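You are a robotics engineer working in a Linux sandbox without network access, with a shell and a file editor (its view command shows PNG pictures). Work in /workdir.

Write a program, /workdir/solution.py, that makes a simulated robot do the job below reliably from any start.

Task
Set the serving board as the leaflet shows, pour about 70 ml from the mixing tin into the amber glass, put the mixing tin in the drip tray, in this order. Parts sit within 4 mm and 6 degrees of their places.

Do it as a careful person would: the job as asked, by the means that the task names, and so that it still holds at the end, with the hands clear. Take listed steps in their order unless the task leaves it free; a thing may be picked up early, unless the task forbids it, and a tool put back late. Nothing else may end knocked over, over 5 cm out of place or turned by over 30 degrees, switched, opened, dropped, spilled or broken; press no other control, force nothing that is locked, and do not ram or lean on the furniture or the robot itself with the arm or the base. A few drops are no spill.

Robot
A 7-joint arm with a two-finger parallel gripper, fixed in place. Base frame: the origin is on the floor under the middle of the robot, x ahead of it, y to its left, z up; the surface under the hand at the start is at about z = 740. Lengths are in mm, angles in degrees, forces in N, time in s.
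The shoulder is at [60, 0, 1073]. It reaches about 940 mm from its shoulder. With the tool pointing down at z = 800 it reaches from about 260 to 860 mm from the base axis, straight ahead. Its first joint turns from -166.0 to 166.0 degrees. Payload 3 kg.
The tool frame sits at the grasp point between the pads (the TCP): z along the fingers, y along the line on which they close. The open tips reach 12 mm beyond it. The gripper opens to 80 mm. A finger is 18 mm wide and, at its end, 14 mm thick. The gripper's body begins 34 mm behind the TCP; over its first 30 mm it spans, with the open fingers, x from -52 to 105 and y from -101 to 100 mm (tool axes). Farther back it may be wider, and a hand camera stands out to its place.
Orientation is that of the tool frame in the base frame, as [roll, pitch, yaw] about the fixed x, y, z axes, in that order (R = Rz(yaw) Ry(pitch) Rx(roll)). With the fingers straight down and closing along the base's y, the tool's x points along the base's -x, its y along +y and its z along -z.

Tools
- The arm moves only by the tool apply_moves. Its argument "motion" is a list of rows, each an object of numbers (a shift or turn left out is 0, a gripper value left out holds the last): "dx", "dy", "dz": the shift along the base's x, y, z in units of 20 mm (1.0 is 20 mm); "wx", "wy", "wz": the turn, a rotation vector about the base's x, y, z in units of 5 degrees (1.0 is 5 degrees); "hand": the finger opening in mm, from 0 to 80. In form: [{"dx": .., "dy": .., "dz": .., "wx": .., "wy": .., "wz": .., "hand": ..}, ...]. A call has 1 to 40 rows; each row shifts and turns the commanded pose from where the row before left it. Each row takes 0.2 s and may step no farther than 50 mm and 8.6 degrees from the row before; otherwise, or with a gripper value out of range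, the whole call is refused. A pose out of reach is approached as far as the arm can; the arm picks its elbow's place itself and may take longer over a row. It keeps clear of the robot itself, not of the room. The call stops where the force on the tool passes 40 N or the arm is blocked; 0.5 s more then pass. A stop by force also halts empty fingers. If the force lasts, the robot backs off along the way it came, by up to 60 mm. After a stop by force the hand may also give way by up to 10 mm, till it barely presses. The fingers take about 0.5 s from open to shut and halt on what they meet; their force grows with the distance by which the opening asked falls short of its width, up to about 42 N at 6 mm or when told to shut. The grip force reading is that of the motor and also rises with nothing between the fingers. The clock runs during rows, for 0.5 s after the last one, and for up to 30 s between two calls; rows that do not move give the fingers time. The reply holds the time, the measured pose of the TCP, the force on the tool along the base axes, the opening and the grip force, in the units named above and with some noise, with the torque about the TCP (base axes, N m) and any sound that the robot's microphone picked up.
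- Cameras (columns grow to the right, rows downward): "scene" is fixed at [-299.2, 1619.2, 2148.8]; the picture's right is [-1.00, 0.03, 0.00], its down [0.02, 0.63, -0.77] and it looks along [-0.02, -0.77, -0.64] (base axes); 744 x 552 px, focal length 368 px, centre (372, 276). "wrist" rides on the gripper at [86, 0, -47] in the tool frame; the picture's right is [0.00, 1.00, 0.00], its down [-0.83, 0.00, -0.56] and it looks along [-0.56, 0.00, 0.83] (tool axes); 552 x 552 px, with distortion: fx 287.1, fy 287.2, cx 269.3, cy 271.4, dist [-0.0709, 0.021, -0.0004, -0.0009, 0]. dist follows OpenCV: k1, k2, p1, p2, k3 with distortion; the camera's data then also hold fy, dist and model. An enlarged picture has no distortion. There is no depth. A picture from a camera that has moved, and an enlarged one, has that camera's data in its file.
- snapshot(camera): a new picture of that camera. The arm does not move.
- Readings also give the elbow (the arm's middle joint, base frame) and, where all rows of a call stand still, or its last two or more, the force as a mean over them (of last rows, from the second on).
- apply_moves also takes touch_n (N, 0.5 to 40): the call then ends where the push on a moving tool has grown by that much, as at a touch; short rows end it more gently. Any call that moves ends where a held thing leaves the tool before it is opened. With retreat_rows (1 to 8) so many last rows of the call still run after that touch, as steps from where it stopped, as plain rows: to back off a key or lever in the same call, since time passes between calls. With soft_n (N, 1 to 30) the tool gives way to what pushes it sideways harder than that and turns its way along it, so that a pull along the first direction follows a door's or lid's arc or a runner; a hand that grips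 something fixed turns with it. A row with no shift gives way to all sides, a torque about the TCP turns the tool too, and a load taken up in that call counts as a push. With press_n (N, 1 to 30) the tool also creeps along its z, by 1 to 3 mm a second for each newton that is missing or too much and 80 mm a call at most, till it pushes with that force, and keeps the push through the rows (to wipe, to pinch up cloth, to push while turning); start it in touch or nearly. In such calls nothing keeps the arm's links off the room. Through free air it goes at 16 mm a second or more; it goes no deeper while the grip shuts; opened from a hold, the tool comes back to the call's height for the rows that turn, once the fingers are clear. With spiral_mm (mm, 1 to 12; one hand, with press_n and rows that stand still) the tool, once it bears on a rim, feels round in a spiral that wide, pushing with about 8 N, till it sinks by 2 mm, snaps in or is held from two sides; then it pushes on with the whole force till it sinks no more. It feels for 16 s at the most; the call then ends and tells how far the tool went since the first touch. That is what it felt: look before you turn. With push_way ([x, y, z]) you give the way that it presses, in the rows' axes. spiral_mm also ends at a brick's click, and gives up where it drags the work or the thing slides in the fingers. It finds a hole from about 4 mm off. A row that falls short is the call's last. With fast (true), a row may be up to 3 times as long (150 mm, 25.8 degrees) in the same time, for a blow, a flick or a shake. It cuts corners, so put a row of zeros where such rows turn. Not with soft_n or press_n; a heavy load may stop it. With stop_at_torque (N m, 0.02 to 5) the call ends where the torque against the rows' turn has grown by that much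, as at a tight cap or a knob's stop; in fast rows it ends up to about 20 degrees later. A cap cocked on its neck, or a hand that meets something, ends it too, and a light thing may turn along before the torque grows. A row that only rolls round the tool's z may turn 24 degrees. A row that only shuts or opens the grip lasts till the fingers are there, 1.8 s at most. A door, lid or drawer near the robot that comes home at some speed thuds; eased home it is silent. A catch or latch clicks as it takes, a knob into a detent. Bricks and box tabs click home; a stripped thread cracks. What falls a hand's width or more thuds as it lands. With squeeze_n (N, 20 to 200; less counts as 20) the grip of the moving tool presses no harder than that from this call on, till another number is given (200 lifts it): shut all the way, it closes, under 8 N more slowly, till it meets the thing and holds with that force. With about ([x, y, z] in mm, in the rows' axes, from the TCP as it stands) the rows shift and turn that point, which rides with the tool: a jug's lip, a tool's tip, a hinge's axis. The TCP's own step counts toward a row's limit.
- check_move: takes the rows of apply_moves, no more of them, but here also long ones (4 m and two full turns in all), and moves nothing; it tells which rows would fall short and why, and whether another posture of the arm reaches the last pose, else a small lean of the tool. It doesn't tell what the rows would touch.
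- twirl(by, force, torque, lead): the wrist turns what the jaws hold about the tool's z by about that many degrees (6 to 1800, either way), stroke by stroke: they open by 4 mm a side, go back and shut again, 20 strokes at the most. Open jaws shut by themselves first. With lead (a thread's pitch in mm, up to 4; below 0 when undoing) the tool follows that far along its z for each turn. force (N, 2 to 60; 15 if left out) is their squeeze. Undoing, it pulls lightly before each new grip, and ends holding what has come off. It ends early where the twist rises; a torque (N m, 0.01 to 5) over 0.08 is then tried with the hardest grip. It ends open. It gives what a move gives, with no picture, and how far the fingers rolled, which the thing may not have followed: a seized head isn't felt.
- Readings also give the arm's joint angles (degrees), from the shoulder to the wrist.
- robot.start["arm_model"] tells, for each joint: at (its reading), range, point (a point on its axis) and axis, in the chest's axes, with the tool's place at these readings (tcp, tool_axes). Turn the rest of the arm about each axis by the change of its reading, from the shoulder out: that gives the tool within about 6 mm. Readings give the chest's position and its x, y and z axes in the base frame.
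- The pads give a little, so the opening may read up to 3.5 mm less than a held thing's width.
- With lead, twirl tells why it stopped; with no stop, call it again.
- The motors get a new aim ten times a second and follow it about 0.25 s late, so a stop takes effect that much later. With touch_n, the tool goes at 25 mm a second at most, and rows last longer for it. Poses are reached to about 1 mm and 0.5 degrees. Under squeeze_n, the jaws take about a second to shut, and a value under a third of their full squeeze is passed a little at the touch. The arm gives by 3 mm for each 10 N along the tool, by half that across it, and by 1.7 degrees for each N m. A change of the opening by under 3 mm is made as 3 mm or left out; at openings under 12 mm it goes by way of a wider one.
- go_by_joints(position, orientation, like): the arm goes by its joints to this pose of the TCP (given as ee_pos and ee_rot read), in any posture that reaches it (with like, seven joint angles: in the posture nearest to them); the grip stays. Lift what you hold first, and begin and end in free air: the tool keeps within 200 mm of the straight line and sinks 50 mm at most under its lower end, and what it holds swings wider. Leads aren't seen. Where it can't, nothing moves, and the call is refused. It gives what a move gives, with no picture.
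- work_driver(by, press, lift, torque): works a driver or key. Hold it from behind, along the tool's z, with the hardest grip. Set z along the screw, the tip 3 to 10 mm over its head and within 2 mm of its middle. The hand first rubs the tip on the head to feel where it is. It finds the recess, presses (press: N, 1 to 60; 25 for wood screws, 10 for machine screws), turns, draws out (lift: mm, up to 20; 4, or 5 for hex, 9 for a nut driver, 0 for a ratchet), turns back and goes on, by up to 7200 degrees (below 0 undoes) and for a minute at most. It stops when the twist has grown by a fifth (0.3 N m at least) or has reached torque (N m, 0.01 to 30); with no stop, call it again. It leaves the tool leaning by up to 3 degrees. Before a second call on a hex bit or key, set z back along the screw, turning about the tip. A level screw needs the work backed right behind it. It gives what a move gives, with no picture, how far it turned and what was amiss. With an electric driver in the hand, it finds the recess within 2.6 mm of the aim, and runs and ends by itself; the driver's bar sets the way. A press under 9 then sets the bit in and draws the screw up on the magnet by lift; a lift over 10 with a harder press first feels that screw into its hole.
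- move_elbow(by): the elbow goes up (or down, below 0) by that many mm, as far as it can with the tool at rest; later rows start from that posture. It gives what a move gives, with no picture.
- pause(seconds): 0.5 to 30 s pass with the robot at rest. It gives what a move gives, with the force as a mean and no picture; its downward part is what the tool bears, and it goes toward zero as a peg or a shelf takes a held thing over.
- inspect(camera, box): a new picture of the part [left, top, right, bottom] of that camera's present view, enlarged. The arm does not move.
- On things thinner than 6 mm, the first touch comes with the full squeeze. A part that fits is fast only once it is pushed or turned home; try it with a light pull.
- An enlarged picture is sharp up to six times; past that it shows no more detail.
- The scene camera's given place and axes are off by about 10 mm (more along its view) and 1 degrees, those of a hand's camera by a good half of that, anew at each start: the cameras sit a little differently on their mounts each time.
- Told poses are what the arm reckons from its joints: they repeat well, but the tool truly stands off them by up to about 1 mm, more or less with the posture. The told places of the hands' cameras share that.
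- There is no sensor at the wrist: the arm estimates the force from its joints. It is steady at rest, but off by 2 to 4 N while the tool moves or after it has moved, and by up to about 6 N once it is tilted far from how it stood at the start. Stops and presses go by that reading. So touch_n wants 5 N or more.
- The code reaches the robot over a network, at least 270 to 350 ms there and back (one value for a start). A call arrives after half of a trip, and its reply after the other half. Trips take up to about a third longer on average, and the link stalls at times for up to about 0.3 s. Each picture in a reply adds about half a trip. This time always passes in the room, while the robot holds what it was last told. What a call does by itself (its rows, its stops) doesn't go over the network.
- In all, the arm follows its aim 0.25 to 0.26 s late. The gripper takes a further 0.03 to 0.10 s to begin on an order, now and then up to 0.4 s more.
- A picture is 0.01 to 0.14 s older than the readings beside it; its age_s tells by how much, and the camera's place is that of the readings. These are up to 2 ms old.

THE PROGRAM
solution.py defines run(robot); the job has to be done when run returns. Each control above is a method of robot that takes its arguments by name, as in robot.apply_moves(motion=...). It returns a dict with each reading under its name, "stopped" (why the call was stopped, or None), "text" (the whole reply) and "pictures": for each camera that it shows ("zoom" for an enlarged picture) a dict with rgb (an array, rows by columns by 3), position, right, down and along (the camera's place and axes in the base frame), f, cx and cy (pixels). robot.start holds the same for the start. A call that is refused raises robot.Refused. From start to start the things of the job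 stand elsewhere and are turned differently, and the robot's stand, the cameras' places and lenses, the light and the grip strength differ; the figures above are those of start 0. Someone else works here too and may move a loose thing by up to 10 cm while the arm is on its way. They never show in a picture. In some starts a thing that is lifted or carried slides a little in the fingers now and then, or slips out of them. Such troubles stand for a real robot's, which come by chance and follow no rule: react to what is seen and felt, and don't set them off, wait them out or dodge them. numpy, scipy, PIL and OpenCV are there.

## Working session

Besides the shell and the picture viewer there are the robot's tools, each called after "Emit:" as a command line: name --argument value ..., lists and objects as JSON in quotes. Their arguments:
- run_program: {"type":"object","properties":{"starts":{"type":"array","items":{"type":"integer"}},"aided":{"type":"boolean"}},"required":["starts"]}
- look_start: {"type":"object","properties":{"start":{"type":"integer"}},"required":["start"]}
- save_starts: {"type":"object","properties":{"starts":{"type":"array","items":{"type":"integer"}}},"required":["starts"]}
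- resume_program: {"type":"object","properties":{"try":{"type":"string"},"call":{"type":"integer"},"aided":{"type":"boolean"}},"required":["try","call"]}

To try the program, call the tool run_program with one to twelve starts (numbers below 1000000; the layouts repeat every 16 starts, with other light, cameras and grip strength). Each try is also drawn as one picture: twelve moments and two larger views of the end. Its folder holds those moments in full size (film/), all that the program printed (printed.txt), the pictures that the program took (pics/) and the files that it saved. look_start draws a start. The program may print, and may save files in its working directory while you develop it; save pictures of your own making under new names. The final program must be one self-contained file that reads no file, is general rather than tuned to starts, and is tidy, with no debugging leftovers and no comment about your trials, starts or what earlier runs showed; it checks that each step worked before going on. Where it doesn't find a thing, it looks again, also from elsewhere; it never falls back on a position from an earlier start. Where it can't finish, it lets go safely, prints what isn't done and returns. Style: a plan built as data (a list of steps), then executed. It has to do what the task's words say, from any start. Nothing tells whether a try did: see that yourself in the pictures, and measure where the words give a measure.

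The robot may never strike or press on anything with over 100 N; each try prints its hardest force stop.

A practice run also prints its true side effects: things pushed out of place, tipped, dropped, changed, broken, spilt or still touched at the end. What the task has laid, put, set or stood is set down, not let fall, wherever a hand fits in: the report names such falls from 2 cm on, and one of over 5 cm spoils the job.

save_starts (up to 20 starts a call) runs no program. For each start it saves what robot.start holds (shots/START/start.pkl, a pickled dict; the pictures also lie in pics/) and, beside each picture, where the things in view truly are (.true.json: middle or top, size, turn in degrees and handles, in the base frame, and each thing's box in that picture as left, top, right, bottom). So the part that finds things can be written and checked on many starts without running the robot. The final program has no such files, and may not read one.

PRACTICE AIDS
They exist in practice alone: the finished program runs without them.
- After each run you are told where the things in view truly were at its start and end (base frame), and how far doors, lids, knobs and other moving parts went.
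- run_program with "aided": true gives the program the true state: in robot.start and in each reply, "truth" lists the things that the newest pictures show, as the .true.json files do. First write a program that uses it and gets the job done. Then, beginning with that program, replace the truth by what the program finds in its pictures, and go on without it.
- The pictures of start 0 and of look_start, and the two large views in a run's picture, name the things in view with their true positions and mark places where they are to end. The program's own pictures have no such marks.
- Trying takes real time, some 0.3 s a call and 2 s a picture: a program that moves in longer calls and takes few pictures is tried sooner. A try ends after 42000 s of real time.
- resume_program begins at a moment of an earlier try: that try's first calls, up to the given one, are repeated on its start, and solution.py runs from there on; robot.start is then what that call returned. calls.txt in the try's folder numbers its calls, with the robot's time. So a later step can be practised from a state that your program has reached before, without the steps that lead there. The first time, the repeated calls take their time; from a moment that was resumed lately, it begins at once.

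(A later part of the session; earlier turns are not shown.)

```bash
cd /workdir && ls src dev && wc -l src/*.py
```

```text
dev:
armmodel.py
cal0.py
cal1.py
cams.py
carve_test.py
cat.py
collect.py
data.py
drop1.py
drop2.py
drop3.py
dropshow.py
dropshow2.py
dropshow3.py
ed.py
exam.py
find2.py
find3.py
find_test.py
fing.pkl
fing0.py
fing1.py
fing2.py
fing3.py
force_ice.py
glassvol.py
hand.py
held1.py
held2.py
held3.py
held4.py
held5.py
hold0.py
hold1.py
hold2.py
hooks.py
ice0.py
ice1.py
ice_eval.py
inhand.py
lev3.py
lib.py
m0.png
m1.png
m2.png
m3.png
meas.py
meas2.py
mech.py
mech2.py
mech3.py
mk.sh
mont.py
pics.py
plan_test.py
replay.py
rim.py
rock0.py
shake0.py
show.py
t1.py
truth.py
v.png
v1.png
v2.png
v3.png

src:
10_base.py
20_arm.py
30_room.py
40_view.py
50_find.py
55_liquid.py
60_scene.py
70_skills.py
80_plan.py
   93 src/10_base.py
  269 src/20_arm.py
   94 src/30_room.py
  160 src/40_view.py
  225 src/50_find.py
   47 src/55_liquid.py
  306 src/60_scene.py
  515 src/70_skills.py
   81 src/80_plan.py
 1790 total
```

```bash
cd /workdir && cat src/10_base.py src/20_arm.py
```

```text
"""Sets the serving board, pours a measure from the mixing tin and puts the tin in the drip tray.

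Lengths are in mm, angles in degrees and volumes in ml, all in the robot's base frame.
"""
import contextlib
import copy
import itertools
from dataclasses import dataclass, replace

import cv2
import numpy as np
from scipy.optimize import brentq, least_squares
from scipy.spatial.transform import Rotation

# ---------------------------------------------------------------------------------------------
# The parts
# ---------------------------------------------------------------------------------------------

TABLE = 740.0
BOARD_SIZE, BOARD_HEIGHT, RECESS_DEPTH = (260.0, 105.0), 24.0, 12.0
RECESSES = {"end recess": ((-80.0, 10.0), 29.8),
            "middle recess": ((20.0, 10.0), 29.8),
            "small recess": ((93.0, 10.0), 22.9)}
LABEL_AT, LABEL_SIZE = (20.0, -37.5), (40.0, 14.0)
ICE_TRAY_SIZE, ICE_TRAY_HEIGHT = (125.0, 185.0), 9.0
DRIP_TRAY_SIZE, DRIP_TRAY_HEIGHT = (110.0, 110.0), 12.0
TRAY_FLOOR = 4.0
ICE, ICE_ROUNDING = 29.0, 2.5
# Round things are given by their radii and heights.
GLASS, GLASS_BORE, GLASS_HEIGHT, GLASS_FLOOR = 28.9, 25.85, 140.0, 12.0
TIN, TIN_FOOT, TIN_HEIGHT = 27.9, 24.0, 125.0
TIN_BORE, TIN_FOOT_BORE, TIN_DEPTH = 26.8, 22.8, 123.0
LIME, LIME_HEIGHT = 26.0, 23.5
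STRAINER, STRAINER_HEIGHT, STRAINER_BAND = 29.1, 45.0, 14.5
REST, REST_BORE, REST_HEIGHT = 30.7, 26.0, 38.7

UP = np.array([0.0, 0.0, 1.0])


class Trouble(Exception):
    """A step cannot be carried on as planned."""


class Missing(Trouble):
    """A thing is not where it was thought to be."""


def level(azimuth):
    """Level unit vectors toward the given azimuths."""
    a = np.radians(azimuth)
    return np.stack([np.cos(a), np.sin(a), np.zeros_like(a)], -1)


def azimuth_of(vector):
    vector = np.asarray(vector)
    return np.degrees(np.arctan2(vector[..., 1], vector[..., 0]))


def wrap(angle, period=360.0):
    return (angle + period / 2) % period - period / 2


def apart(a, b):
    """Level distance between two points."""
    return float(np.hypot(a[0] - b[0], a[1] - b[1]))


def at_height(point, z):
    return np.array([point[0], point[1], z], float)


def turned(yaw, tilt):
    """The axes of things that are turned by `yaw` and tilted that way by `tilt`."""
    yaw, tilt = np.broadcast_arrays(np.asarray(yaw, float), np.radians(tilt))
    ahead, cos, sin = level(yaw), np.cos(tilt)[..., None], np.sin(tilt)[..., None]
    return np.stack([ahead * cos - UP * sin, level(yaw + 90), ahead * sin + UP * cos], -2)


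@dataclass
class Thing:
    """Where a thing is: the middle of its top face or rim, its turn and its tilt."""
    top: np.ndarray
    yaw: float = 0.0
    tilt: float = 0.0
    score: float = 0.0

    @property
    def row(self):
        return np.r_[self.top, self.yaw, self.tilt]

    def points(self, offsets):
        """Points given in the thing's own axes."""
        return self.top + np.asarray(offsets, float) @ turned(self.yaw, self.tilt)
# ---------------------------------------------------------------------------------------------
# The arm
# ---------------------------------------------------------------------------------------------

TIP, PAD_HALF_WIDTH = 12.0, 9.0
TRAVEL_HEIGHT, SKEW = 1050.0, 16.0
CAMERA_AT, CAMERA_LEAN = np.array([85.6, 0.1, -46.7]), 34.2
CAMERA_AXES = Rotation.from_euler("zy", [90.0, -CAMERA_LEAN], degrees=True).as_matrix()
MAST, MAST_BERTH = np.array([-150.0, 180.0]), 150.0
# Balls that hold the forearm: their places from the wrist along its two axes, and their radii.
FOREARM = np.array([(0, 0, 70), (-70, 0, 70), (-140, 0, 70), (-210, 10, 75), (-290, 0, 80),
                    (-380, 0, 80), (0, 80, 64), (-70, 85, 58), (-140, 75, 58)], float)


def tool_axes(heading, lean, roll=0.0):
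    """Tool frames. From pointing down with the camera toward `heading`, the tool leans that way
    by `lean`, and then tips to one side, and a little forward, by `roll`."""
    heading, lean, roll = np.broadcast_arrays(heading, lean, roll)
    skew = SKEW * np.sign(roll.ravel())
    tipped = Rotation.from_euler("ZXZ", np.c_[heading.ravel() + skew, roll.ravel(), -skew], True)
    turns = tipped * Rotation.from_euler("Y", -lean.reshape(-1, 1), True)
    return turns.as_matrix().reshape(heading.shape + (3, 3)) * [1, -1, -1]


@dataclass
class Pose:
    point: np.ndarray
    heading: float
    lean: float
    roll: float = 0.0

    @property
    def axes(self):
        return tool_axes(self.heading, self.lean, self.roll)

    def shifted(self, by):
        return replace(self, point=self.point + by)

    def raised_to(self, z):
        return replace(self, point=at_height(self.point, z))


def pose_of(point, axes):
    roll = np.degrees(np.arcsin(np.clip(-axes[2, 1] / np.cos(np.radians(SKEW)), -1, 1)))
    heading = azimuth_of(axes[:, 1]) - azimuth_of(tool_axes(0.0, 0.0, roll)[:, 1])
    ahead, _, down = axes[:, 2] @ tool_axes(heading, 0.0, roll)
    return Pose(point, heading, np.degrees(np.arctan2(ahead, down)), roll)


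def columns_of(poses):
    return map(np.array, zip(*((p.point, p.heading, p.lean, p.roll) for p in poses)))


class Linkage:
    """The arm's joints, to tell beforehand how easily poses are reached."""

    def __init__(self, start):
        model = start["arm_model"]
        chest, turn = np.array(start["chest position"]), np.array(start["chest axes"])
        self.zero, self.range = np.array(model["at"]), np.array(model["range"])
        self.points = chest + np.array(model["point"]) @ turn
        self.axes = np.array(model["axis"]) @ turn
        self.axes /= np.linalg.norm(self.axes, axis=1, keepdims=True)
        self.tcp = chest + np.array(model["tcp"]) @ turn
        self.tool = (np.array(model["tool_axes"]) @ turn).T
        self.shoulder = self.points[0]

    def bearing(self, point):
        return azimuth_of(point - self.shoulder)

    def unwound(self, point, heading):
        """The heading as a number on the stretch that the last joint can turn through."""
        middle = self.bearing(point) + 180 - self.range[6].mean()
        return middle + wrap(heading - middle)

    def forward(self, angles):
        turn, shift = np.tile(np.eye(3), (len(angles), 1, 1)), np.zeros((len(angles), 3))
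        points, axes = [], []
        for point, axis, change in zip(self.points, self.axes, np.radians(angles - self.zero).T):
            points.append(turn @ point + shift)
            axes.append(turn @ axis)
            turn = turn @ Rotation.from_rotvec(change[:, None] * axis).as_matrix()
            shift = points[-1] - turn @ point
        return turn @ self.tcp + shift, turn @ self.tool, np.stack(points, 1), np.stack(axes, 1)

    def at_reach(self, points, reach):
        """The points, brought to the given level distance from the shoulder."""
        outward = (points - self.shoulder) * [1, 1, 0]
        return points - outward + reach * level(azimuth_of(outward))

    def solve(self, points, headings, leans, rolls=0.0):
        """For each pose: the degrees left before a stop or a stretch, points of the forearm, and
        the joint angles."""
        bearing, near = self.bearing(points), self.at_reach(points, 550.0)
        angles = np.tile([0.0, 15.0, 0.0, 105.0, 0.0, 60.0, 0.0], (len(points), 1))
        angles[:, 0], angles[:, 6] = bearing, bearing + 180 - self.unwound(points, headings)
        for count in range(-2, 20):
            first, second = np.clip([count / 8, count / 6 - 1], 0, 1)
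            goal = tool_axes(headings, first * leans, second * rolls)
            tcp, tool, joints, axes = self.forward(angles)
            twist = Rotation.from_matrix(goal @ tool.transpose(0, 2, 1)).as_rotvec()
            error = np.hstack([near + second * (points - near) - tcp, 300 * twist])
            jacobian = np.concatenate([np.cross(axes, tcp[:, None] - joints), 300 * axes], 2)
            jacobian[:, 2] *= 0.3
            normal = jacobian.transpose(0, 2, 1) @ jacobian + 400 * np.eye(6)
            step = np.degrees(jacobian @ np.linalg.solve(normal, error[..., None]))[..., 0]
            step[:, 2] *= 0.3
            angles += step / np.maximum(1, abs(step).max(1, keepdims=True) / 25)
            angles[:, 3] = np.maximum(angles[:, 3], 33)
        forearm = joints[:, 4, None] + FOREARM[:, :2] @ axes[:, 4:6]
        from_mast = np.linalg.norm(forearm[..., :2] - MAST, axis=2).min(1) - MAST_BERTH
        to_stops = np.minimum(angles - self.range[:, 0], self.range[:, 1] - angles).min(1)
        ease = np.min([to_stops, angles[:, 3] - 36, angles[:, 5], from_mast / 2], 0)
        return np.where(np.linalg.norm(error, axis=1) < 3, ease, -90), forearm, angles

    def ease(self, poses):
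        """The least ease of reach among the poses."""
        return self.solve(*columns_of(poses))[0].min()


class Arm:
    """Moves the tool along straight, eased lines and keeps the latest readings."""

    def __init__(self, robot):
        self.robot, self.linkage, self.reading = robot, Linkage(robot.start), robot.start
        self.aim = self.measured()

    def measured(self):
        turn = Rotation.from_euler("xyz", self.reading["ee_rot"], degrees=True)
        return np.array(self.reading["ee_pos"], float), turn.as_matrix()

    @property
    def pose(self):
        return pose_of(*self.aim)

    @property
    def point(self):
        return self.measured()[0]

    @property
    def opening(self):
        return self.reading["opening"]

    def line(self, start, goal, speed, spin):
        turn = self.linkage.unwound(goal.point, goal.heading)
        turn -= self.linkage.unwound(start.point, start.heading)
        way, tip, roll = goal.point - start.point, goal.lean - start.lean, goal.roll - start.roll
        seconds = max(np.linalg.norm(way) / speed, np.linalg.norm([turn, tip, roll]) / spin)
        count = max(1, int(np.ceil(seconds * 5 * np.pi / 2)))
        shares = (1 - np.cos(np.pi * np.arange(1, count + 1) / count)) / 2
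        return [Pose(start.point + s * way, start.heading + s * turn, start.lean + s * tip,
                     start.roll + s * roll) for s in shares]

    def follow(self, poses, **options):
        """Runs through the poses, one row each. Returns why it stopped early, or None."""
        for first in range(0, len(poses), 40):
            rows, (point, axes) = [], self.aim
            for pose in poses[first:first + 40]:
                turn = Rotation.from_matrix(pose.axes @ axes.T).as_rotvec(degrees=True)
                values = np.r_[(pose.point - point) / 20, turn / 5].tolist()
                rows.append(dict(zip(("dx", "dy", "dz", "wx", "wy", "wz"), values)))
                point, axes = pose.point, pose.axes
            self.reading = self.robot.apply_moves(motion=rows, **options)
            self.aim = point, axes
            if self.reading["stopped"] or np.linalg.norm(self.point - point) > 5:
                self.aim = self.measured()
                return self.reading["stopped"] or "the arm fell short"
        return None

    def path(self, stops, speed, spin):
        return [pose for leg in zip(stops, stops[1:]) for pose in self.line(*leg, speed, spin)]

    def move(self, *goals, speed=230.0, spin=40.0):
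        """Moves through free air, by way of each of the goals."""
        self.run(self.path([self.pose, *goals], speed, spin))

    def run(self, poses):
        stopped = self.follow(poses)
        if stopped:
            raise Trouble(f"a move ended early ({stopped})")

    def route(self, start, goal):
        """Stops for going up, across and down to the goal, so that the hand turns where it has
        room to. Gives the ease of reach along them too."""
        start, end = (p.raised_to(max(TRAVEL_HEIGHT, p.point[2])) for p in (start, goal))
        wanted = min(12.0, self.linkage.ease([start, end]) - 3)
        routes = [[]]
        for reach in (600.0, 520.0):
            first, last = (replace(p, point=self.linkage.at_reach(p.point, reach))
                           for p in (start, end))
            upright = [replace(p, lean=min(start.lean, goal.lean, key=abs)) for p in (first, last)]
            routes += [[first, last], [*upright, last], [first, *upright]]
        eases = []
        for stops in routes:
            eases.append(self.linkage.ease(self.path([start, *stops, end], 400.0, 70.0)))
            if eases[-1] >= wanted:
                break
        return [start, *routes[int(np.argmax(eases))], end, goal], max(eases)

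    def travel(self, goal, **pace):
        """Goes over everything to the goal."""
        self.aim = self.measured()
        self.move(*self.route(self.pose, goal)[0][:-1], **pace)
        self.right_elbow()
        if goal.point[2] < TRAVEL_HEIGHT:
            self.move(goal, **pace)

    def right_elbow(self):
        """Brings the elbow back up where it has strayed to the side."""
        (ease,), _, (angles,) = self.linkage.solve(*columns_of([self.pose]))
        if ease > 0 and abs(self.reading["joint angles"][2] - angles[2]) > 20:
            point, axes = self.aim
            turn = Rotation.from_matrix(axes).as_euler("xyz", degrees=True)
            with contextlib.suppress(self.robot.Refused):
                self.reading = self.robot.go_by_joints(position=point.tolist(), like=angles.tolist(),
                                                       orientation=turn.tolist())

    def settle(self, goal):
        """Takes out what the arm lags behind its aim."""
        self.move(goal)
        for _ in range(2):
            miss = goal.point - self.point
            if np.hypot(*miss[:2]) < 0.35:
                break
            self.follow([self.pose.shifted(miss)])

    def true_up(self, goal):
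        """Rocks the hand a little till its joints, which stick, stop at just the goal's tilt."""
        for allowed in np.linspace(0.05, 0.15, 30):
            here, aim = pose_of(*self.measured()), self.pose
            miss, tip = goal.point - here.point, goal.lean - here.lean
            if max(abs(tip), abs(here.roll)) < allowed and np.hypot(*miss[:2]) < 0.8:
                break
            aim = Pose(aim.point + miss / 3, aim.heading, aim.lean + tip / 3,
                       aim.roll - here.roll / 3)
            if self.follow([replace(aim, lean=aim.lean + 1.5, roll=aim.roll + 1.5), aim]):
                break

    def feel_to(self, goal, step=4.0):
        """Goes straight to the goal's point. Tells whether it touched something on the way."""
        here, way = self.pose, goal.point - self.pose.point
        shares = np.linspace(0, 1, 2 + int(np.linalg.norm(way) / step))[1:]
        return self.follow([here.shifted(s * way) for s in shares], touch_n=6.0) is not None

    def feel_down(self, z, step=4.0):
        return self.feel_to(self.pose.raised_to(z), step)

    def press_down(self, force, spiral, seconds=1.0):
        rows = [{"dz": 0.0}] * int(seconds * 5)
        self.reading = self.robot.apply_moves(motion=rows, press_n=force, spiral_mm=spiral,
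                                              push_way=[0.0, 0.0, -1.0])
        self.aim = self.measured()

    def grip(self, opening, **options):
        self.reading = self.robot.apply_moves(motion=[{"hand": float(opening)}], **options)

    def pinch(self, opening):
        """Shuts the fingers on a soft thing, a little further each time, till they press it."""
        for asked in opening - 0.6 * np.arange(4):
            self.grip(asked + 5)
            self.grip(asked)
            self.wait(0.5)
            if self.reading["gripper_force"] > 1.5:
                break

    def wait(self, seconds):
        self.reading = self.robot.pause(seconds=seconds)
```

```bash
cd /workdir && cat src/30_room.py src/40_view.py src/50_find.py
```

```text
# ---------------------------------------------------------------------------------------------
# Room for the hand
# ---------------------------------------------------------------------------------------------

def box_skin(xs, ys, zs, pitch=14.0):
    """Points over the surface of a box."""
    ticks = [np.linspace(a, b, int(np.ceil((b - a) / pitch)) + 1) for a, b in (xs, ys, zs)]
    grid = np.stack(np.meshgrid(*ticks), -1).reshape(-1, 3)
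    return grid[((grid == grid.min(0)) | (grid == grid.max(0))).any(1)]


HAND_SKIN = np.vstack([box_skin((-22, 22), (-103, 103), (-60, -34)),
                       box_skin((-27, 27), (-104, 104), (-111, -70), 28.0),
                       box_skin((-53, -30), (-17, 17), (-84, -47)),
                       box_skin((79, 108), (-14, 14), (-85, -52)),
                       box_skin((30, 79), (-6, 6), (-98, -72), 26.0),
                       box_skin((-38, 38), (-90, -44), (-150, -113), 26.0)])


def finger_skin(opening):
    half = opening / 2
    one = np.vstack([box_skin((-9, 9), (half, half + 15), (-6, TIP), 9.0),
                     box_skin((-11, 11), (half + 10, half + 27), (-34, -18))])
    return np.vstack([one, one * [1, -1, 1]])


def hand_bodies(opening):
    """The parts of the hand that its camera sees, as convex bodies."""
    half = opening / 2
    pad = box_skin((-10, 10), (half - 1, half + 16), (-7, TIP + 1))
    link = np.vstack([box_skin((-10, 10), (half + 6, half + 18), (-8, 4)),
                      box_skin((-12, 12), (half + 14, half + 34), (-36, -30))])
    root = box_skin((-12, 12), (half + 2, half + 30), (-36, -26))
    fingers = [part * [1, side, 1] for part in (pad, link, root) for side in (1, -1)]
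    return fingers + [box_skin((-22, 22), (-104, 104), (-60, -33), 60.0)]


class HeightMap:
    """How high the table is built over, on a level grid."""
    CELL, HALF = 2.0, 620.0

    def __init__(self, middle):
        self.corner, self.size = np.array(middle[:2]) - self.HALF, int(2 * self.HALF / self.CELL)
        self.heights = np.zeros((self.size, self.size), np.float32)

    def cells(self, points):
        cells = np.rint((np.asarray(points)[..., :2] - self.corner) / self.CELL)
        return np.clip(cells, 0, self.size - 1).astype(np.int32)

    def points(self):
        x, y = np.meshgrid(*(start + self.CELL * np.arange(self.size) for start in self.corner))
        return np.stack([x, y, np.full_like(x, TABLE)], -1)

    def covered(self, outline):
        mask = np.zeros(self.heights.shape, np.uint8)
        return cv2.fillConvexPoly(mask, cv2.convexHull(self.cells(outline)), 1) > 0

    def distance_to(self, mask):
        return cv2.distanceTransform((~mask).astype(np.uint8), cv2.DIST_L2, 5) * self.CELL

    def build(self, mask, z):
        self.heights = np.where(mask, np.maximum(self.heights, z), self.heights)

    def clearance(self, points):
        """The distance from each point to the nearest thing on the table; below zero inside."""
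        cells = self.cells(points)
        index, nearest = cells[..., 1] * self.size + cells[..., 0], np.float32(200.0)
        z = points[..., 2].astype(np.float32)
        for top in np.unique(self.heights)[1:]:
            built = self.heights >= top
            beside, above = (self.distance_to(built) - self.distance_to(~built)).flat[index], z - top
            outside = np.hypot(np.maximum(beside, 0), np.maximum(above, 0))
            nearest = np.minimum(nearest, outside + np.minimum(np.maximum(beside, above), 0))
        return nearest


def rate_poses(linkage, room, poses, opening, load=np.zeros((0, 3)), arm_room=None):
    """Rates poses that are come to from above, by free room and by ease of reach.

    The rating is below zero where a pose is unfit. `load` holds points of a thing in the hand,
    and `arm_room` takes the place of `room` for all that is behind the hand.
    """
    points, *angles = columns_of(poses)
    ease, forearm, _ = linkage.solve(points, *angles)
    lifted = np.c_[points[:, :2], np.maximum(points[:, 2], TRAVEL_HEIGHT)]
    ease = np.minimum(ease, linkage.solve(lifted, *angles[:2])[0])
    axes = tool_axes(*angles).transpose(0, 2, 1)
    skin = points[:, None] + np.vstack([HAND_SKIN, load, finger_skin(opening)]) @ axes
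    wrist = points[:, None] + np.outer([-140, -180, -220, -260], UP) @ axes
    links = (arm_room or room).clearance(np.concatenate([wrist, forearm], 1))
    free = np.min([room.clearance(skin).min(1), (links - [*[50] * 4, *FOREARM[:, 2]]).min(1),
                   skin[:, :len(HAND_SKIN), 2].min(1) - TABLE - DRIP_TRAY_HEIGHT], 0)
    rating = np.minimum(free - 2, 1.5 * (ease - 2))
    return np.minimum(rating, 14) + 0.15 * np.clip(rating - 14, 0, 40)

# ---------------------------------------------------------------------------------------------
# Pictures
# ---------------------------------------------------------------------------------------------

class View:
    """A picture from the hand's camera, freed of distortion.

    `hiding` holds the corners of convex bodies that ride with the hand and block the view.
    """

    def __init__(self, picture, hiding, mount):
        told = np.array([[picture["f"], 0, picture["cx"] - 0.5],
                         [0, picture.get("fy", picture["f"]), picture["cy"] - 0.5], [0, 0, 1]])
        self.f, self.centre, self.rgb = float(picture["f"]), told[:2, 2], picture["rgb"]
        if "dist" in picture:
            ideal = told.copy()
            ideal[1, 1] = self.f
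            maps = cv2.initUndistortRectifyMap(told, np.array(picture["dist"]), None, ideal,
                                               self.rgb.shape[1::-1], cv2.CV_32FC1)
            self.rgb = cv2.remap(self.rgb, *maps, cv2.INTER_CUBIC, None, cv2.BORDER_REPLICATE)
        axes = np.array([picture["right"], picture["down"], picture["along"]]).T
        self.told = np.array(picture["position"], float), Rotation.from_matrix(axes).as_matrix()
        self.hiding, self.fields = hiding, {}
        self.logs = np.log(self.rgb.astype(np.float32) + 12)
        soft = cv2.GaussianBlur(self.logs, (0, 0), 1.0)
        self.hue = soft[..., :2] - soft[..., 1:]
        self.remount(mount)

    def placed(self, mount):
        """The camera's place and axes, if it sits off its told place by this shift and turn."""
        eye, axes = self.told
        return eye + axes @ mount[:3], axes @ Rotation.from_rotvec(mount[3:], True).as_matrix()

    def remount(self, mount):
        self.mount, (self.eye, self.axes) = mount, self.placed(mount)
        clear = np.zeros(self.rgb.shape[:2], np.uint8)
        clear[3:-3, 3:-3] = 1
        for corners in self.hiding:
            cv2.fillConvexPoly(clear, cv2.convexHull(self.pixels(corners).astype(np.int32)), 0)
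        self.clear = cv2.erode(clear, np.ones((5, 5), np.uint8)).astype(np.float32)

    def hidden_by(self, bodies):
        view = copy.copy(self)
        view.hiding = bodies
        view.remount(self.mount)
        return view

    def local(self, points):
        return (points - self.eye).astype(np.float32) @ self.axes.astype(np.float32)

    def pixels(self, points):
        local = self.local(points)
        return local[..., :2] * (self.f / np.maximum(local[..., 2:], 5)) + self.centre

    def rays(self, pixels):
        return np.c_[(pixels - self.centre) / self.f, np.ones(len(pixels))]

    @staticmethod
    def sample(layer, pixels):
        """What a layer of the picture holds at these pixels, and zero outside it."""
        flat = pixels.reshape(-1, 2).astype(np.float32)
        rows = np.resize(flat, (len(flat) // 1024 + 1, 1024, 2))
        values = cv2.remap(layer, rows, None, cv2.INTER_LINEAR).reshape(-1, *layer.shape[2:])
        return values[:len(flat)].reshape(pixels.shape[:-1] + layer.shape[2:])

    def edges(self, blur):
        """How plainly an edge runs through each pixel, as a vector at twice its normal's angle."""
        blur = max(0.8, 2 ** (round(2 * np.log2(blur)) / 2))
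        if blur not in self.fields:
            soft = cv2.GaussianBlur(self.logs, (0, 0), max(0.6, 0.4 * blur))
            gy, gx = np.gradient(soft, axis=(0, 1))
            tensor = np.stack([gx * gx - gy * gy, 2 * gx * gy, gx * gx + gy * gy], -1).sum(2)
            tensor = cv2.GaussianBlur(tensor, (0, 0), 0.8 * blur)
            energy = tensor[..., 2]
            usual = 2 * np.percentile(energy, 25) + 0.2 * cv2.GaussianBlur(energy, (0, 0), 2 * blur)
            self.fields[blur] = tensor[..., :2] / (0.8 * energy + usual + 1e-7)[..., None]
        return self.fields[blur]

    def edge_along(self, points, tangents, blur):
        """How well edges run along the tangents, within `blur` mm, and whether the points show."""
        local, way = self.local(points), tangents @ self.axes.astype(np.float32)
        blur = blur * self.f / np.linalg.norm(local[len(local) // 2, 0])
        slope = local[..., :2] / np.maximum(local[..., 2:], 5)
        pixels, way = slope * self.f + self.centre, way[..., :2] - slope * way[..., 2:]
        field = self.sample(self.edges(blur), pixels)
        dx, dy = way[..., 0], way[..., 1]
        along = (field[..., 0] * (dy * dy - dx * dx) - field[..., 1] * 2 * dx * dy)
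        return along / (dx * dx + dy * dy + 1e-9), self.sample(self.clear, pixels)

    def like(self, points, hue):
        """How like the given hue the picture is at the points, and whether they show."""
        if hue not in self.fields:
            middle, spread = np.array(hue, np.float32).reshape(2, 2)
            like = 1 / (1 + (((self.hue - middle) / spread) ** 2).sum(2) ** 2)
            burnt_out = (self.rgb[..., 1] > 248) & (middle[1] > 0.3)
            self.fields[hue] = np.maximum(like, np.float32(0.7) * burnt_out)
        pixels = self.pixels(points)
        return self.sample(self.fields[hue], pixels), self.sample(self.clear, pixels)


# The edges of a wide open pad that the camera sees: both ends, and the way out of the pad.
PAD_EDGES = np.array([[(7.8, 42.5, 10.65), (7.8, 47.5, 10.65), (0, 0, 1)],
                      [(7.8, 49.7, 7.6), (7.8, 49.7, -3.4), (0, 1, 0)],
                      [(6.0, 47.9, -5.35), (-6.0, 47.9, -5.35), (0, 1, 0)],
                      [(-7.9, 46.5, -5.35), (-7.9, 41.5, -5.35), (-1, 0, 0)]])


def shift_by_pads(views, mount):
    """The camera's shift at which the dark pads lie where they belong."""
    grey = cv2.GaussianBlur(np.mean([view.logs.mean(2) for view in views], 0), (0, 0), 0.8)
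    first, last, out = np.vstack([PAD_EDGES, PAD_EDGES * [1, -1, 1]]).transpose(1, 0, 2)
    pairs = np.linspace(first, last, 6) + np.multiply.outer([-0.3, 0.3], out[None])
    pairs = (pairs.reshape(2, -1, 3) - CAMERA_AT) @ CAMERA_AXES
    shift, turn = mount[:3], Rotation.from_rotvec(mount[3:], degrees=True).as_matrix()
    for step in (0.4, 0.05):
        shifts = shift + step * np.array(list(itertools.product(range(-9, 10), repeat=3)))
        local = (pairs[:, None] - shifts[:, None]) @ turn
        dark, light = View.sample(grey, local[..., :2] / local[..., 2:] * views[0].f + views[0].centre)
        shift = shifts[(light - dark).sum(1).argmax()]
    return shift


def fit_mount(views):
    """How the camera sits off its told place, from the marks that the views have in common and
    from the open fingers."""
    sift, marks = cv2.SIFT_create(2000, contrastThreshold=0.02, enable_precise_upscale=True), []
    for view in views:
        grey = cv2.cvtColor(view.rgb, cv2.COLOR_RGB2GRAY)
        spots, looks = sift.detectAndCompute(grey, view.clear.astype(np.uint8))
        if len(spots) > 20:
            marks.append((view, view.rays(np.array([spot.pt for spot in spots])), looks))
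    pairs = []
    for (one, rays, looks), (other, other_rays, other_looks) in itertools.combinations(marks, 2):
        same = np.array([(best.queryIdx, best.trainIdx)
                         for best, rival in cv2.BFMatcher().knnMatch(looks, other_looks, k=2)
                         if best.distance < 0.75 * rival.distance])
        if len(same) >= 10:
            pairs.append((one, other, rays[same[:, 0]], other_rays[same[:, 1]]))
    if len(pairs) < 4:
        raise Trouble("the pictures have too little in common to set the camera by")

    def misses(mount):
        result = []
        for one, other, rays, other_rays in pairs:
            (eye, axes), (other_eye, other_axes) = one.placed(mount), other.placed(mount)
            lines = np.cross(other_eye - eye, other_rays @ other_axes.T) @ axes
            other_lines = np.cross(other_eye - eye, rays @ axes.T) @ other_axes
            slope = np.linalg.norm(np.c_[lines[:, :2], other_lines[:, :2]], axis=1)
            result.append(one.f * (lines * rays).sum(1) / slope)
        return np.concatenate(result)

    mount = np.zeros(6)
    for scale in (4.0, 1.5, 0.5):
        mount = least_squares(misses, mount, loss="cauchy", f_scale=scale).x
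    for _ in range(2):
        mount[:3] = shift_by_pads(views, mount)
        mount[3:] = least_squares(lambda turn: misses(np.r_[mount[:3], turn]), mount[3:],
                                  loss="cauchy", f_scale=0.5).x
    return mount

# ---------------------------------------------------------------------------------------------
# Finding things
# ---------------------------------------------------------------------------------------------

def circle(radius, z=0.0, count=24, weight=1.0, at=(0.0, 0.0)):
    """A line of a thing: rows of a point, the tangent there, and the weight it has."""
    around = (np.arange(count) + 0.618 * radius) * 360.0 / count
    return np.c_[radius * level(around) + [*at, z], level(around + 90), np.full(count, weight)]


def rectangle(size, z=0.0, count=6, weight=1.0, at=(0.0, 0.0), share=0.8):
    sides, along = [], share * np.linspace(-1, 1, count)[:, None]
    for azimuth in (0.0, 90.0, 180.0, 270.0):
        points = (level(azimuth) + along * level(azimuth + 90)) * [*size, 0] / 2 + [*at, z]
        sides.append(np.c_[points, np.tile([*level(azimuth + 90), weight], (count, 1))])
    return np.vstack(sides)


def cube_edges(side, middle):
    around = np.vstack([rectangle((side, side), z, 3, share=0.7) for z in (-side / 2, side / 2)])
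    edges = np.vstack([around, around[around[:, 3] ** 2 > 0.5][:, [2, 1, 0, 5, 4, 3, 6]]])
    return edges + [0, 0, middle, 0, 0, 0, 0]


def patch(inner, outer, z=0.0):
    """Spots where a thing shows its hue, and spots around it where it does not."""
    return np.vstack([circle(inner / 2, z, 4), circle(inner, z, 6), circle(outer, z, 8, -0.5)])


def prism(*lines):
    return np.vstack(lines)[:, :3]


def block(size, height):
    return prism(*(rectangle(size, z, 2, share=1) for z in (0, -height)))


def weighed(views, poses, marks, read):
    """The weighted mean of what `read` finds at the marks, for each of a thing's poses.

    A pose is a row of x, y, z, yaw and tilt. Marks that do not show count a little against it.
    """
    result, weights = [], marks[:, 6].astype(np.float32)
    whole = np.maximum(weights, 0)
    for part in np.array_split(poses, len(poses) * len(marks) // 200000 + 1):
        axes = turned(part[:, 3], part[:, 4]).astype(np.float32)
        points = part[:, None, :3].astype(np.float32) + marks[:, :3].astype(np.float32) @ axes
        tangents = marks[:, 3:6].astype(np.float32) @ axes
        found, shown = 0, 0
        for view in views:
            values, clear = read(view, points, tangents)
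            found, shown = found + (values * clear) @ weights, shown + clear @ whole
        result.append(found / (0.8 * shown + 0.2 * len(views) * whole.sum()))
    return np.concatenate(result)


@dataclass
class Kind:
    """What a kind of thing looks like, in its own axes from the middle of its top.

    `body` holds points of its hull. `period` is the turn after which it looks the same again,
    `toppled` the height of its top and its tilt when it lies on its side, `sure` the score that
    it has at least in a close look, and `lifted` more lines that show when it is in the hand.
    """
    height: float
    body: np.ndarray
    lines: tuple
    spots: np.ndarray
    hue: tuple
    period: float = 0.0
    toppled: tuple = ()
    sure: float = 0.75
    lifted: tuple = ()
    shortlist = 1500

    def middle(self, thing):
        return thing.points([0.0, 0.0, -self.height / 2])

    @property
    def radius(self):
        return np.linalg.norm(self.body[:, :2], axis=1).max()

    def edges_at(self, view, points, tangents, blur):
        return view.edge_along(points, tangents, blur)

    def line_score(self, views, poses, blur, rough=False):
        marks = self.lines[0][::2] if rough else np.vstack(self.lines)
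        return weighed(views, poses, marks, lambda *where: self.edges_at(*where, blur))

    def hue_score(self, views, poses):
        return 0.4 * weighed(views, poses, self.spots, lambda view, at, _: view.like(at, self.hue))


class ClearCube(Kind):
    """A clear cube with rounded edges, known by its outline and by the calm around that."""
    shortlist = 20000

    def edges_at(self, view, points, tangents, blur):
        normals = np.cross(tangents, points - view.eye.astype(np.float32))
        normals /= np.linalg.norm(normals, axis=-1, keepdims=True)
        facing = (normals * (points - points.mean(-2, keepdims=True))).sum(-1)
        normals *= np.sign(facing)[..., None]
        on, clear = view.edge_along(points + ICE_ROUNDING * normals, tangents, blur)
        beyond = view.edge_along(points + (ICE_ROUNDING + 2.5 * blur) * normals, tangents, blur)[0]
        return 1.5 * on - abs(beyond), clear * (abs(facing) > ICE / 2 - ICE_ROUNDING)


def glass(hue):
    return Kind(GLASS_HEIGHT, prism(circle(GLASS), circle(GLASS, -GLASS_HEIGHT)),
                (circle(GLASS), circle(GLASS_BORE)), patch(18, 75, -50), hue,
                lifted=(circle(GLASS, -GLASS_HEIGHT),))


def tray(size, height, hue, period):
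    lines = (rectangle(size, -1, 8), rectangle(np.subtract(size, 9), -3, 8, 0.3))
    spots = patch(0.4 * min(size), 0.75 * max(size))
    return Kind(height, block(size, height), lines, spots, hue, period, sure=1.15)


# Hues are log(red / green) and log(green / blue), followed by the spread of each.
TABLE_HUE, GREY = (-0.13, 0.17, 0.08, 0.13), (0.0, 0.01, 0.08, 0.11)
HOLLOW = Kind(BOARD_HEIGHT, None, (circle(RECESSES["end recess"][1]),), patch(20, 90),
              (0.19, 0.16, 0.1, 0.12))
ICE_FROM_ABOVE = Kind(ICE, None, (rectangle((ICE, ICE), -ICE_ROUNDING, 8, share=0.75),),
                      patch(9, 50), GREY, 90.0)
KINDS = {
    "board": Kind(BOARD_HEIGHT, block(BOARD_SIZE, BOARD_HEIGHT),
                  (np.vstack([circle(radius, at=at) for at, radius in RECESSES.values()]),
                   rectangle(BOARD_SIZE, count=8), rectangle(LABEL_SIZE, count=3, at=LABEL_AT)),
                  np.vstack([rectangle((26, 5), count=2, at=LABEL_AT),
                             rectangle((64, 26), count=2, weight=-0.5, at=LABEL_AT)]),
                  (0.2, 0.7, 0.3, 0.4), 360.0),
    "drip tray": tray(DRIP_TRAY_SIZE, DRIP_TRAY_HEIGHT, (0.9, 0.06, 0.4, 0.25), 90.0),
    "ice tray": tray(ICE_TRAY_SIZE, ICE_TRAY_HEIGHT, GREY, 180.0),
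    "amber glass": glass((0.33, 0.8, 0.25, 0.4)),
    "soda glass": glass((-0.07, 0.11, 0.1, 0.12)),
    "mixing tin": Kind(TIN_HEIGHT, prism(*(circle(TIN + s * (TIN_FOOT - TIN), -s * TIN_HEIGHT)
                                           for s in np.linspace(0, 1, 12))),
                       (circle(TIN), circle(TIN_BORE)), patch(18, 75, -10), (0.03, 0.1, 0.07, 0.2)),
    "lime": Kind(LIME_HEIGHT, prism(circle(LIME), circle(0.7 * LIME, -LIME_HEIGHT)),
                 (circle(LIME, count=36),), patch(19, 38), (-0.03, 0.45, 0.09, 0.25)),
    "strainer rest": Kind(REST_HEIGHT, prism(circle(REST), circle(REST + 3, -REST_HEIGHT)),
                          (circle(REST), circle(REST_BORE)), patch(14, 52, -6), GREY),
    "strainer": Kind(STRAINER_HEIGHT, prism(circle(STRAINER), circle(STRAINER, -STRAINER_BAND),
                                            circle(4.7, -STRAINER_HEIGHT)),
                     (circle(STRAINER), circle(26.2), circle(23.3, -3.0),
                      circle(STRAINER, -STRAINER_BAND, weight=0.4)),
                     patch(14, 48, -6), GREY, toppled=(31.7, 51.5), sure=1.0),
    "ice block": ClearCube(ICE, block((ICE, ICE), ICE),
                           (cube_edges(ICE - 2 * ICE_ROUNDING, -ICE / 2),), patch(9, 50), GREY, 90.0),
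}


def kind_of(name):
    return KINDS[name.rstrip(" 0123456789")]


def spread(poses, *offsets):
    """Each pose with every mix of the offsets to x, y, z, yaw and tilt."""
    mixes = np.stack(np.meshgrid(*offsets, indexing="ij"), -1).reshape(-1, 5)
    return (np.reshape(poses, (-1, 1, 5)) + mixes).reshape(-1, 5)


def distinct(poses, scores, count, gap):
    """The best poses that lie at least `gap` apart."""
    chosen, scores = [], scores.copy()
    while len(chosen) < count and len(scores) and scores.max() > -np.inf:
        chosen.append(poses[scores.argmax()])
        scores[np.hypot(*(poses[:, :2] - chosen[-1][:2]).T) < gap] = -np.inf
    return chosen


def refine(views, kind, pose, blurs=(2.0, 1.0), rise=False, turn=True):
    """Shifts and turns a pose till the thing's lines lie best on the pictures' edges."""
    lever = np.radians(np.linalg.norm(kind.lines[0][:, :2], axis=1).max())
    turns, tilts = bool(turn and (kind.period or pose[4])), bool(turn and pose[4])
    free = np.array([1, 1, rise or tilts, turns / lever, tilts / lever])
    for blur in blurs:
        for step in (blur, blur / 2, blur / 4):
            for _ in range(4):
                near = spread(pose, *([0, -step * f, step * f] if f else [0] for f in free))
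                scores = kind.line_score(views, near, blur)
                pose = near[scores.argmax()]
                if scores.argmax() == 0:
                    break
    score = scores.max() + kind.hue_score(views, pose[None])[0]
    return Thing(pose[:3], wrap(pose[3]), pose[4], float(score))


def candidates(views, kind, floor, count=5, blurs=(2.0, 1.0)):
    """The likeliest places of a thing that rests on one of the floor points, best first."""
    things = []
    for height, tilt in [(kind.height, 0.0), kind.toppled][:1 + bool(kind.toppled)]:
        poses = np.c_[floor + height * UP, np.zeros((len(floor), 2))]
        hues, period = kind.hue_score(views, poses), 360.0 if tilt else kind.period
        if period:
            keep = np.argsort(-hues)[:kind.shortlist]
            yaws = np.arange(0, period, 15.0 if tilt else 6.0)
            poses, hues = spread(poses[keep], 0, 0, 0, yaws, tilt), np.repeat(hues[keep], len(yaws))
        scores = kind.line_score(views, poses, blurs[0], rough=True) + hues
        starts = distinct(poses, scores, count, 7 * blurs[0])
        things += [refine(views, kind, pose, blurs) for pose in starts]
    things.sort(key=lambda thing: -thing.score)
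    return [thing for rank, thing in enumerate(things)
            if all(apart(thing.top, better.top) > 10 for better in things[:rank])]


def find_board(views, floor):
    """The board, by trying each round hollow as one of its large recesses."""
    kind, poses = KINDS["board"], []
    yaws = np.arange(0, 360, 2.0)
    for hollow in candidates(views, HOLLOW, floor, 8):
        for name in ("end recess", "middle recess"):
            tops = hollow.top - np.r_[RECESSES[name][0], 0] @ turned(yaws, 0.0)
            poses.append(np.c_[tops, yaws, 0 * yaws])
    poses = np.vstack(poses)
    scores = kind.line_score(views, poses, 2.0) + kind.hue_score(views, poses)
    return refine(views, kind, poses[scores.argmax()])


def table_points(middle, radius, pitch=3.0):
    ticks = np.arange(-radius, radius + pitch, pitch)
    offsets = np.stack(np.meshgrid(ticks, ticks, 0.0), -1).reshape(-1, 3)
    return at_height(middle, TABLE) + offsets[np.linalg.norm(offsets, axis=1) <= radius]
```

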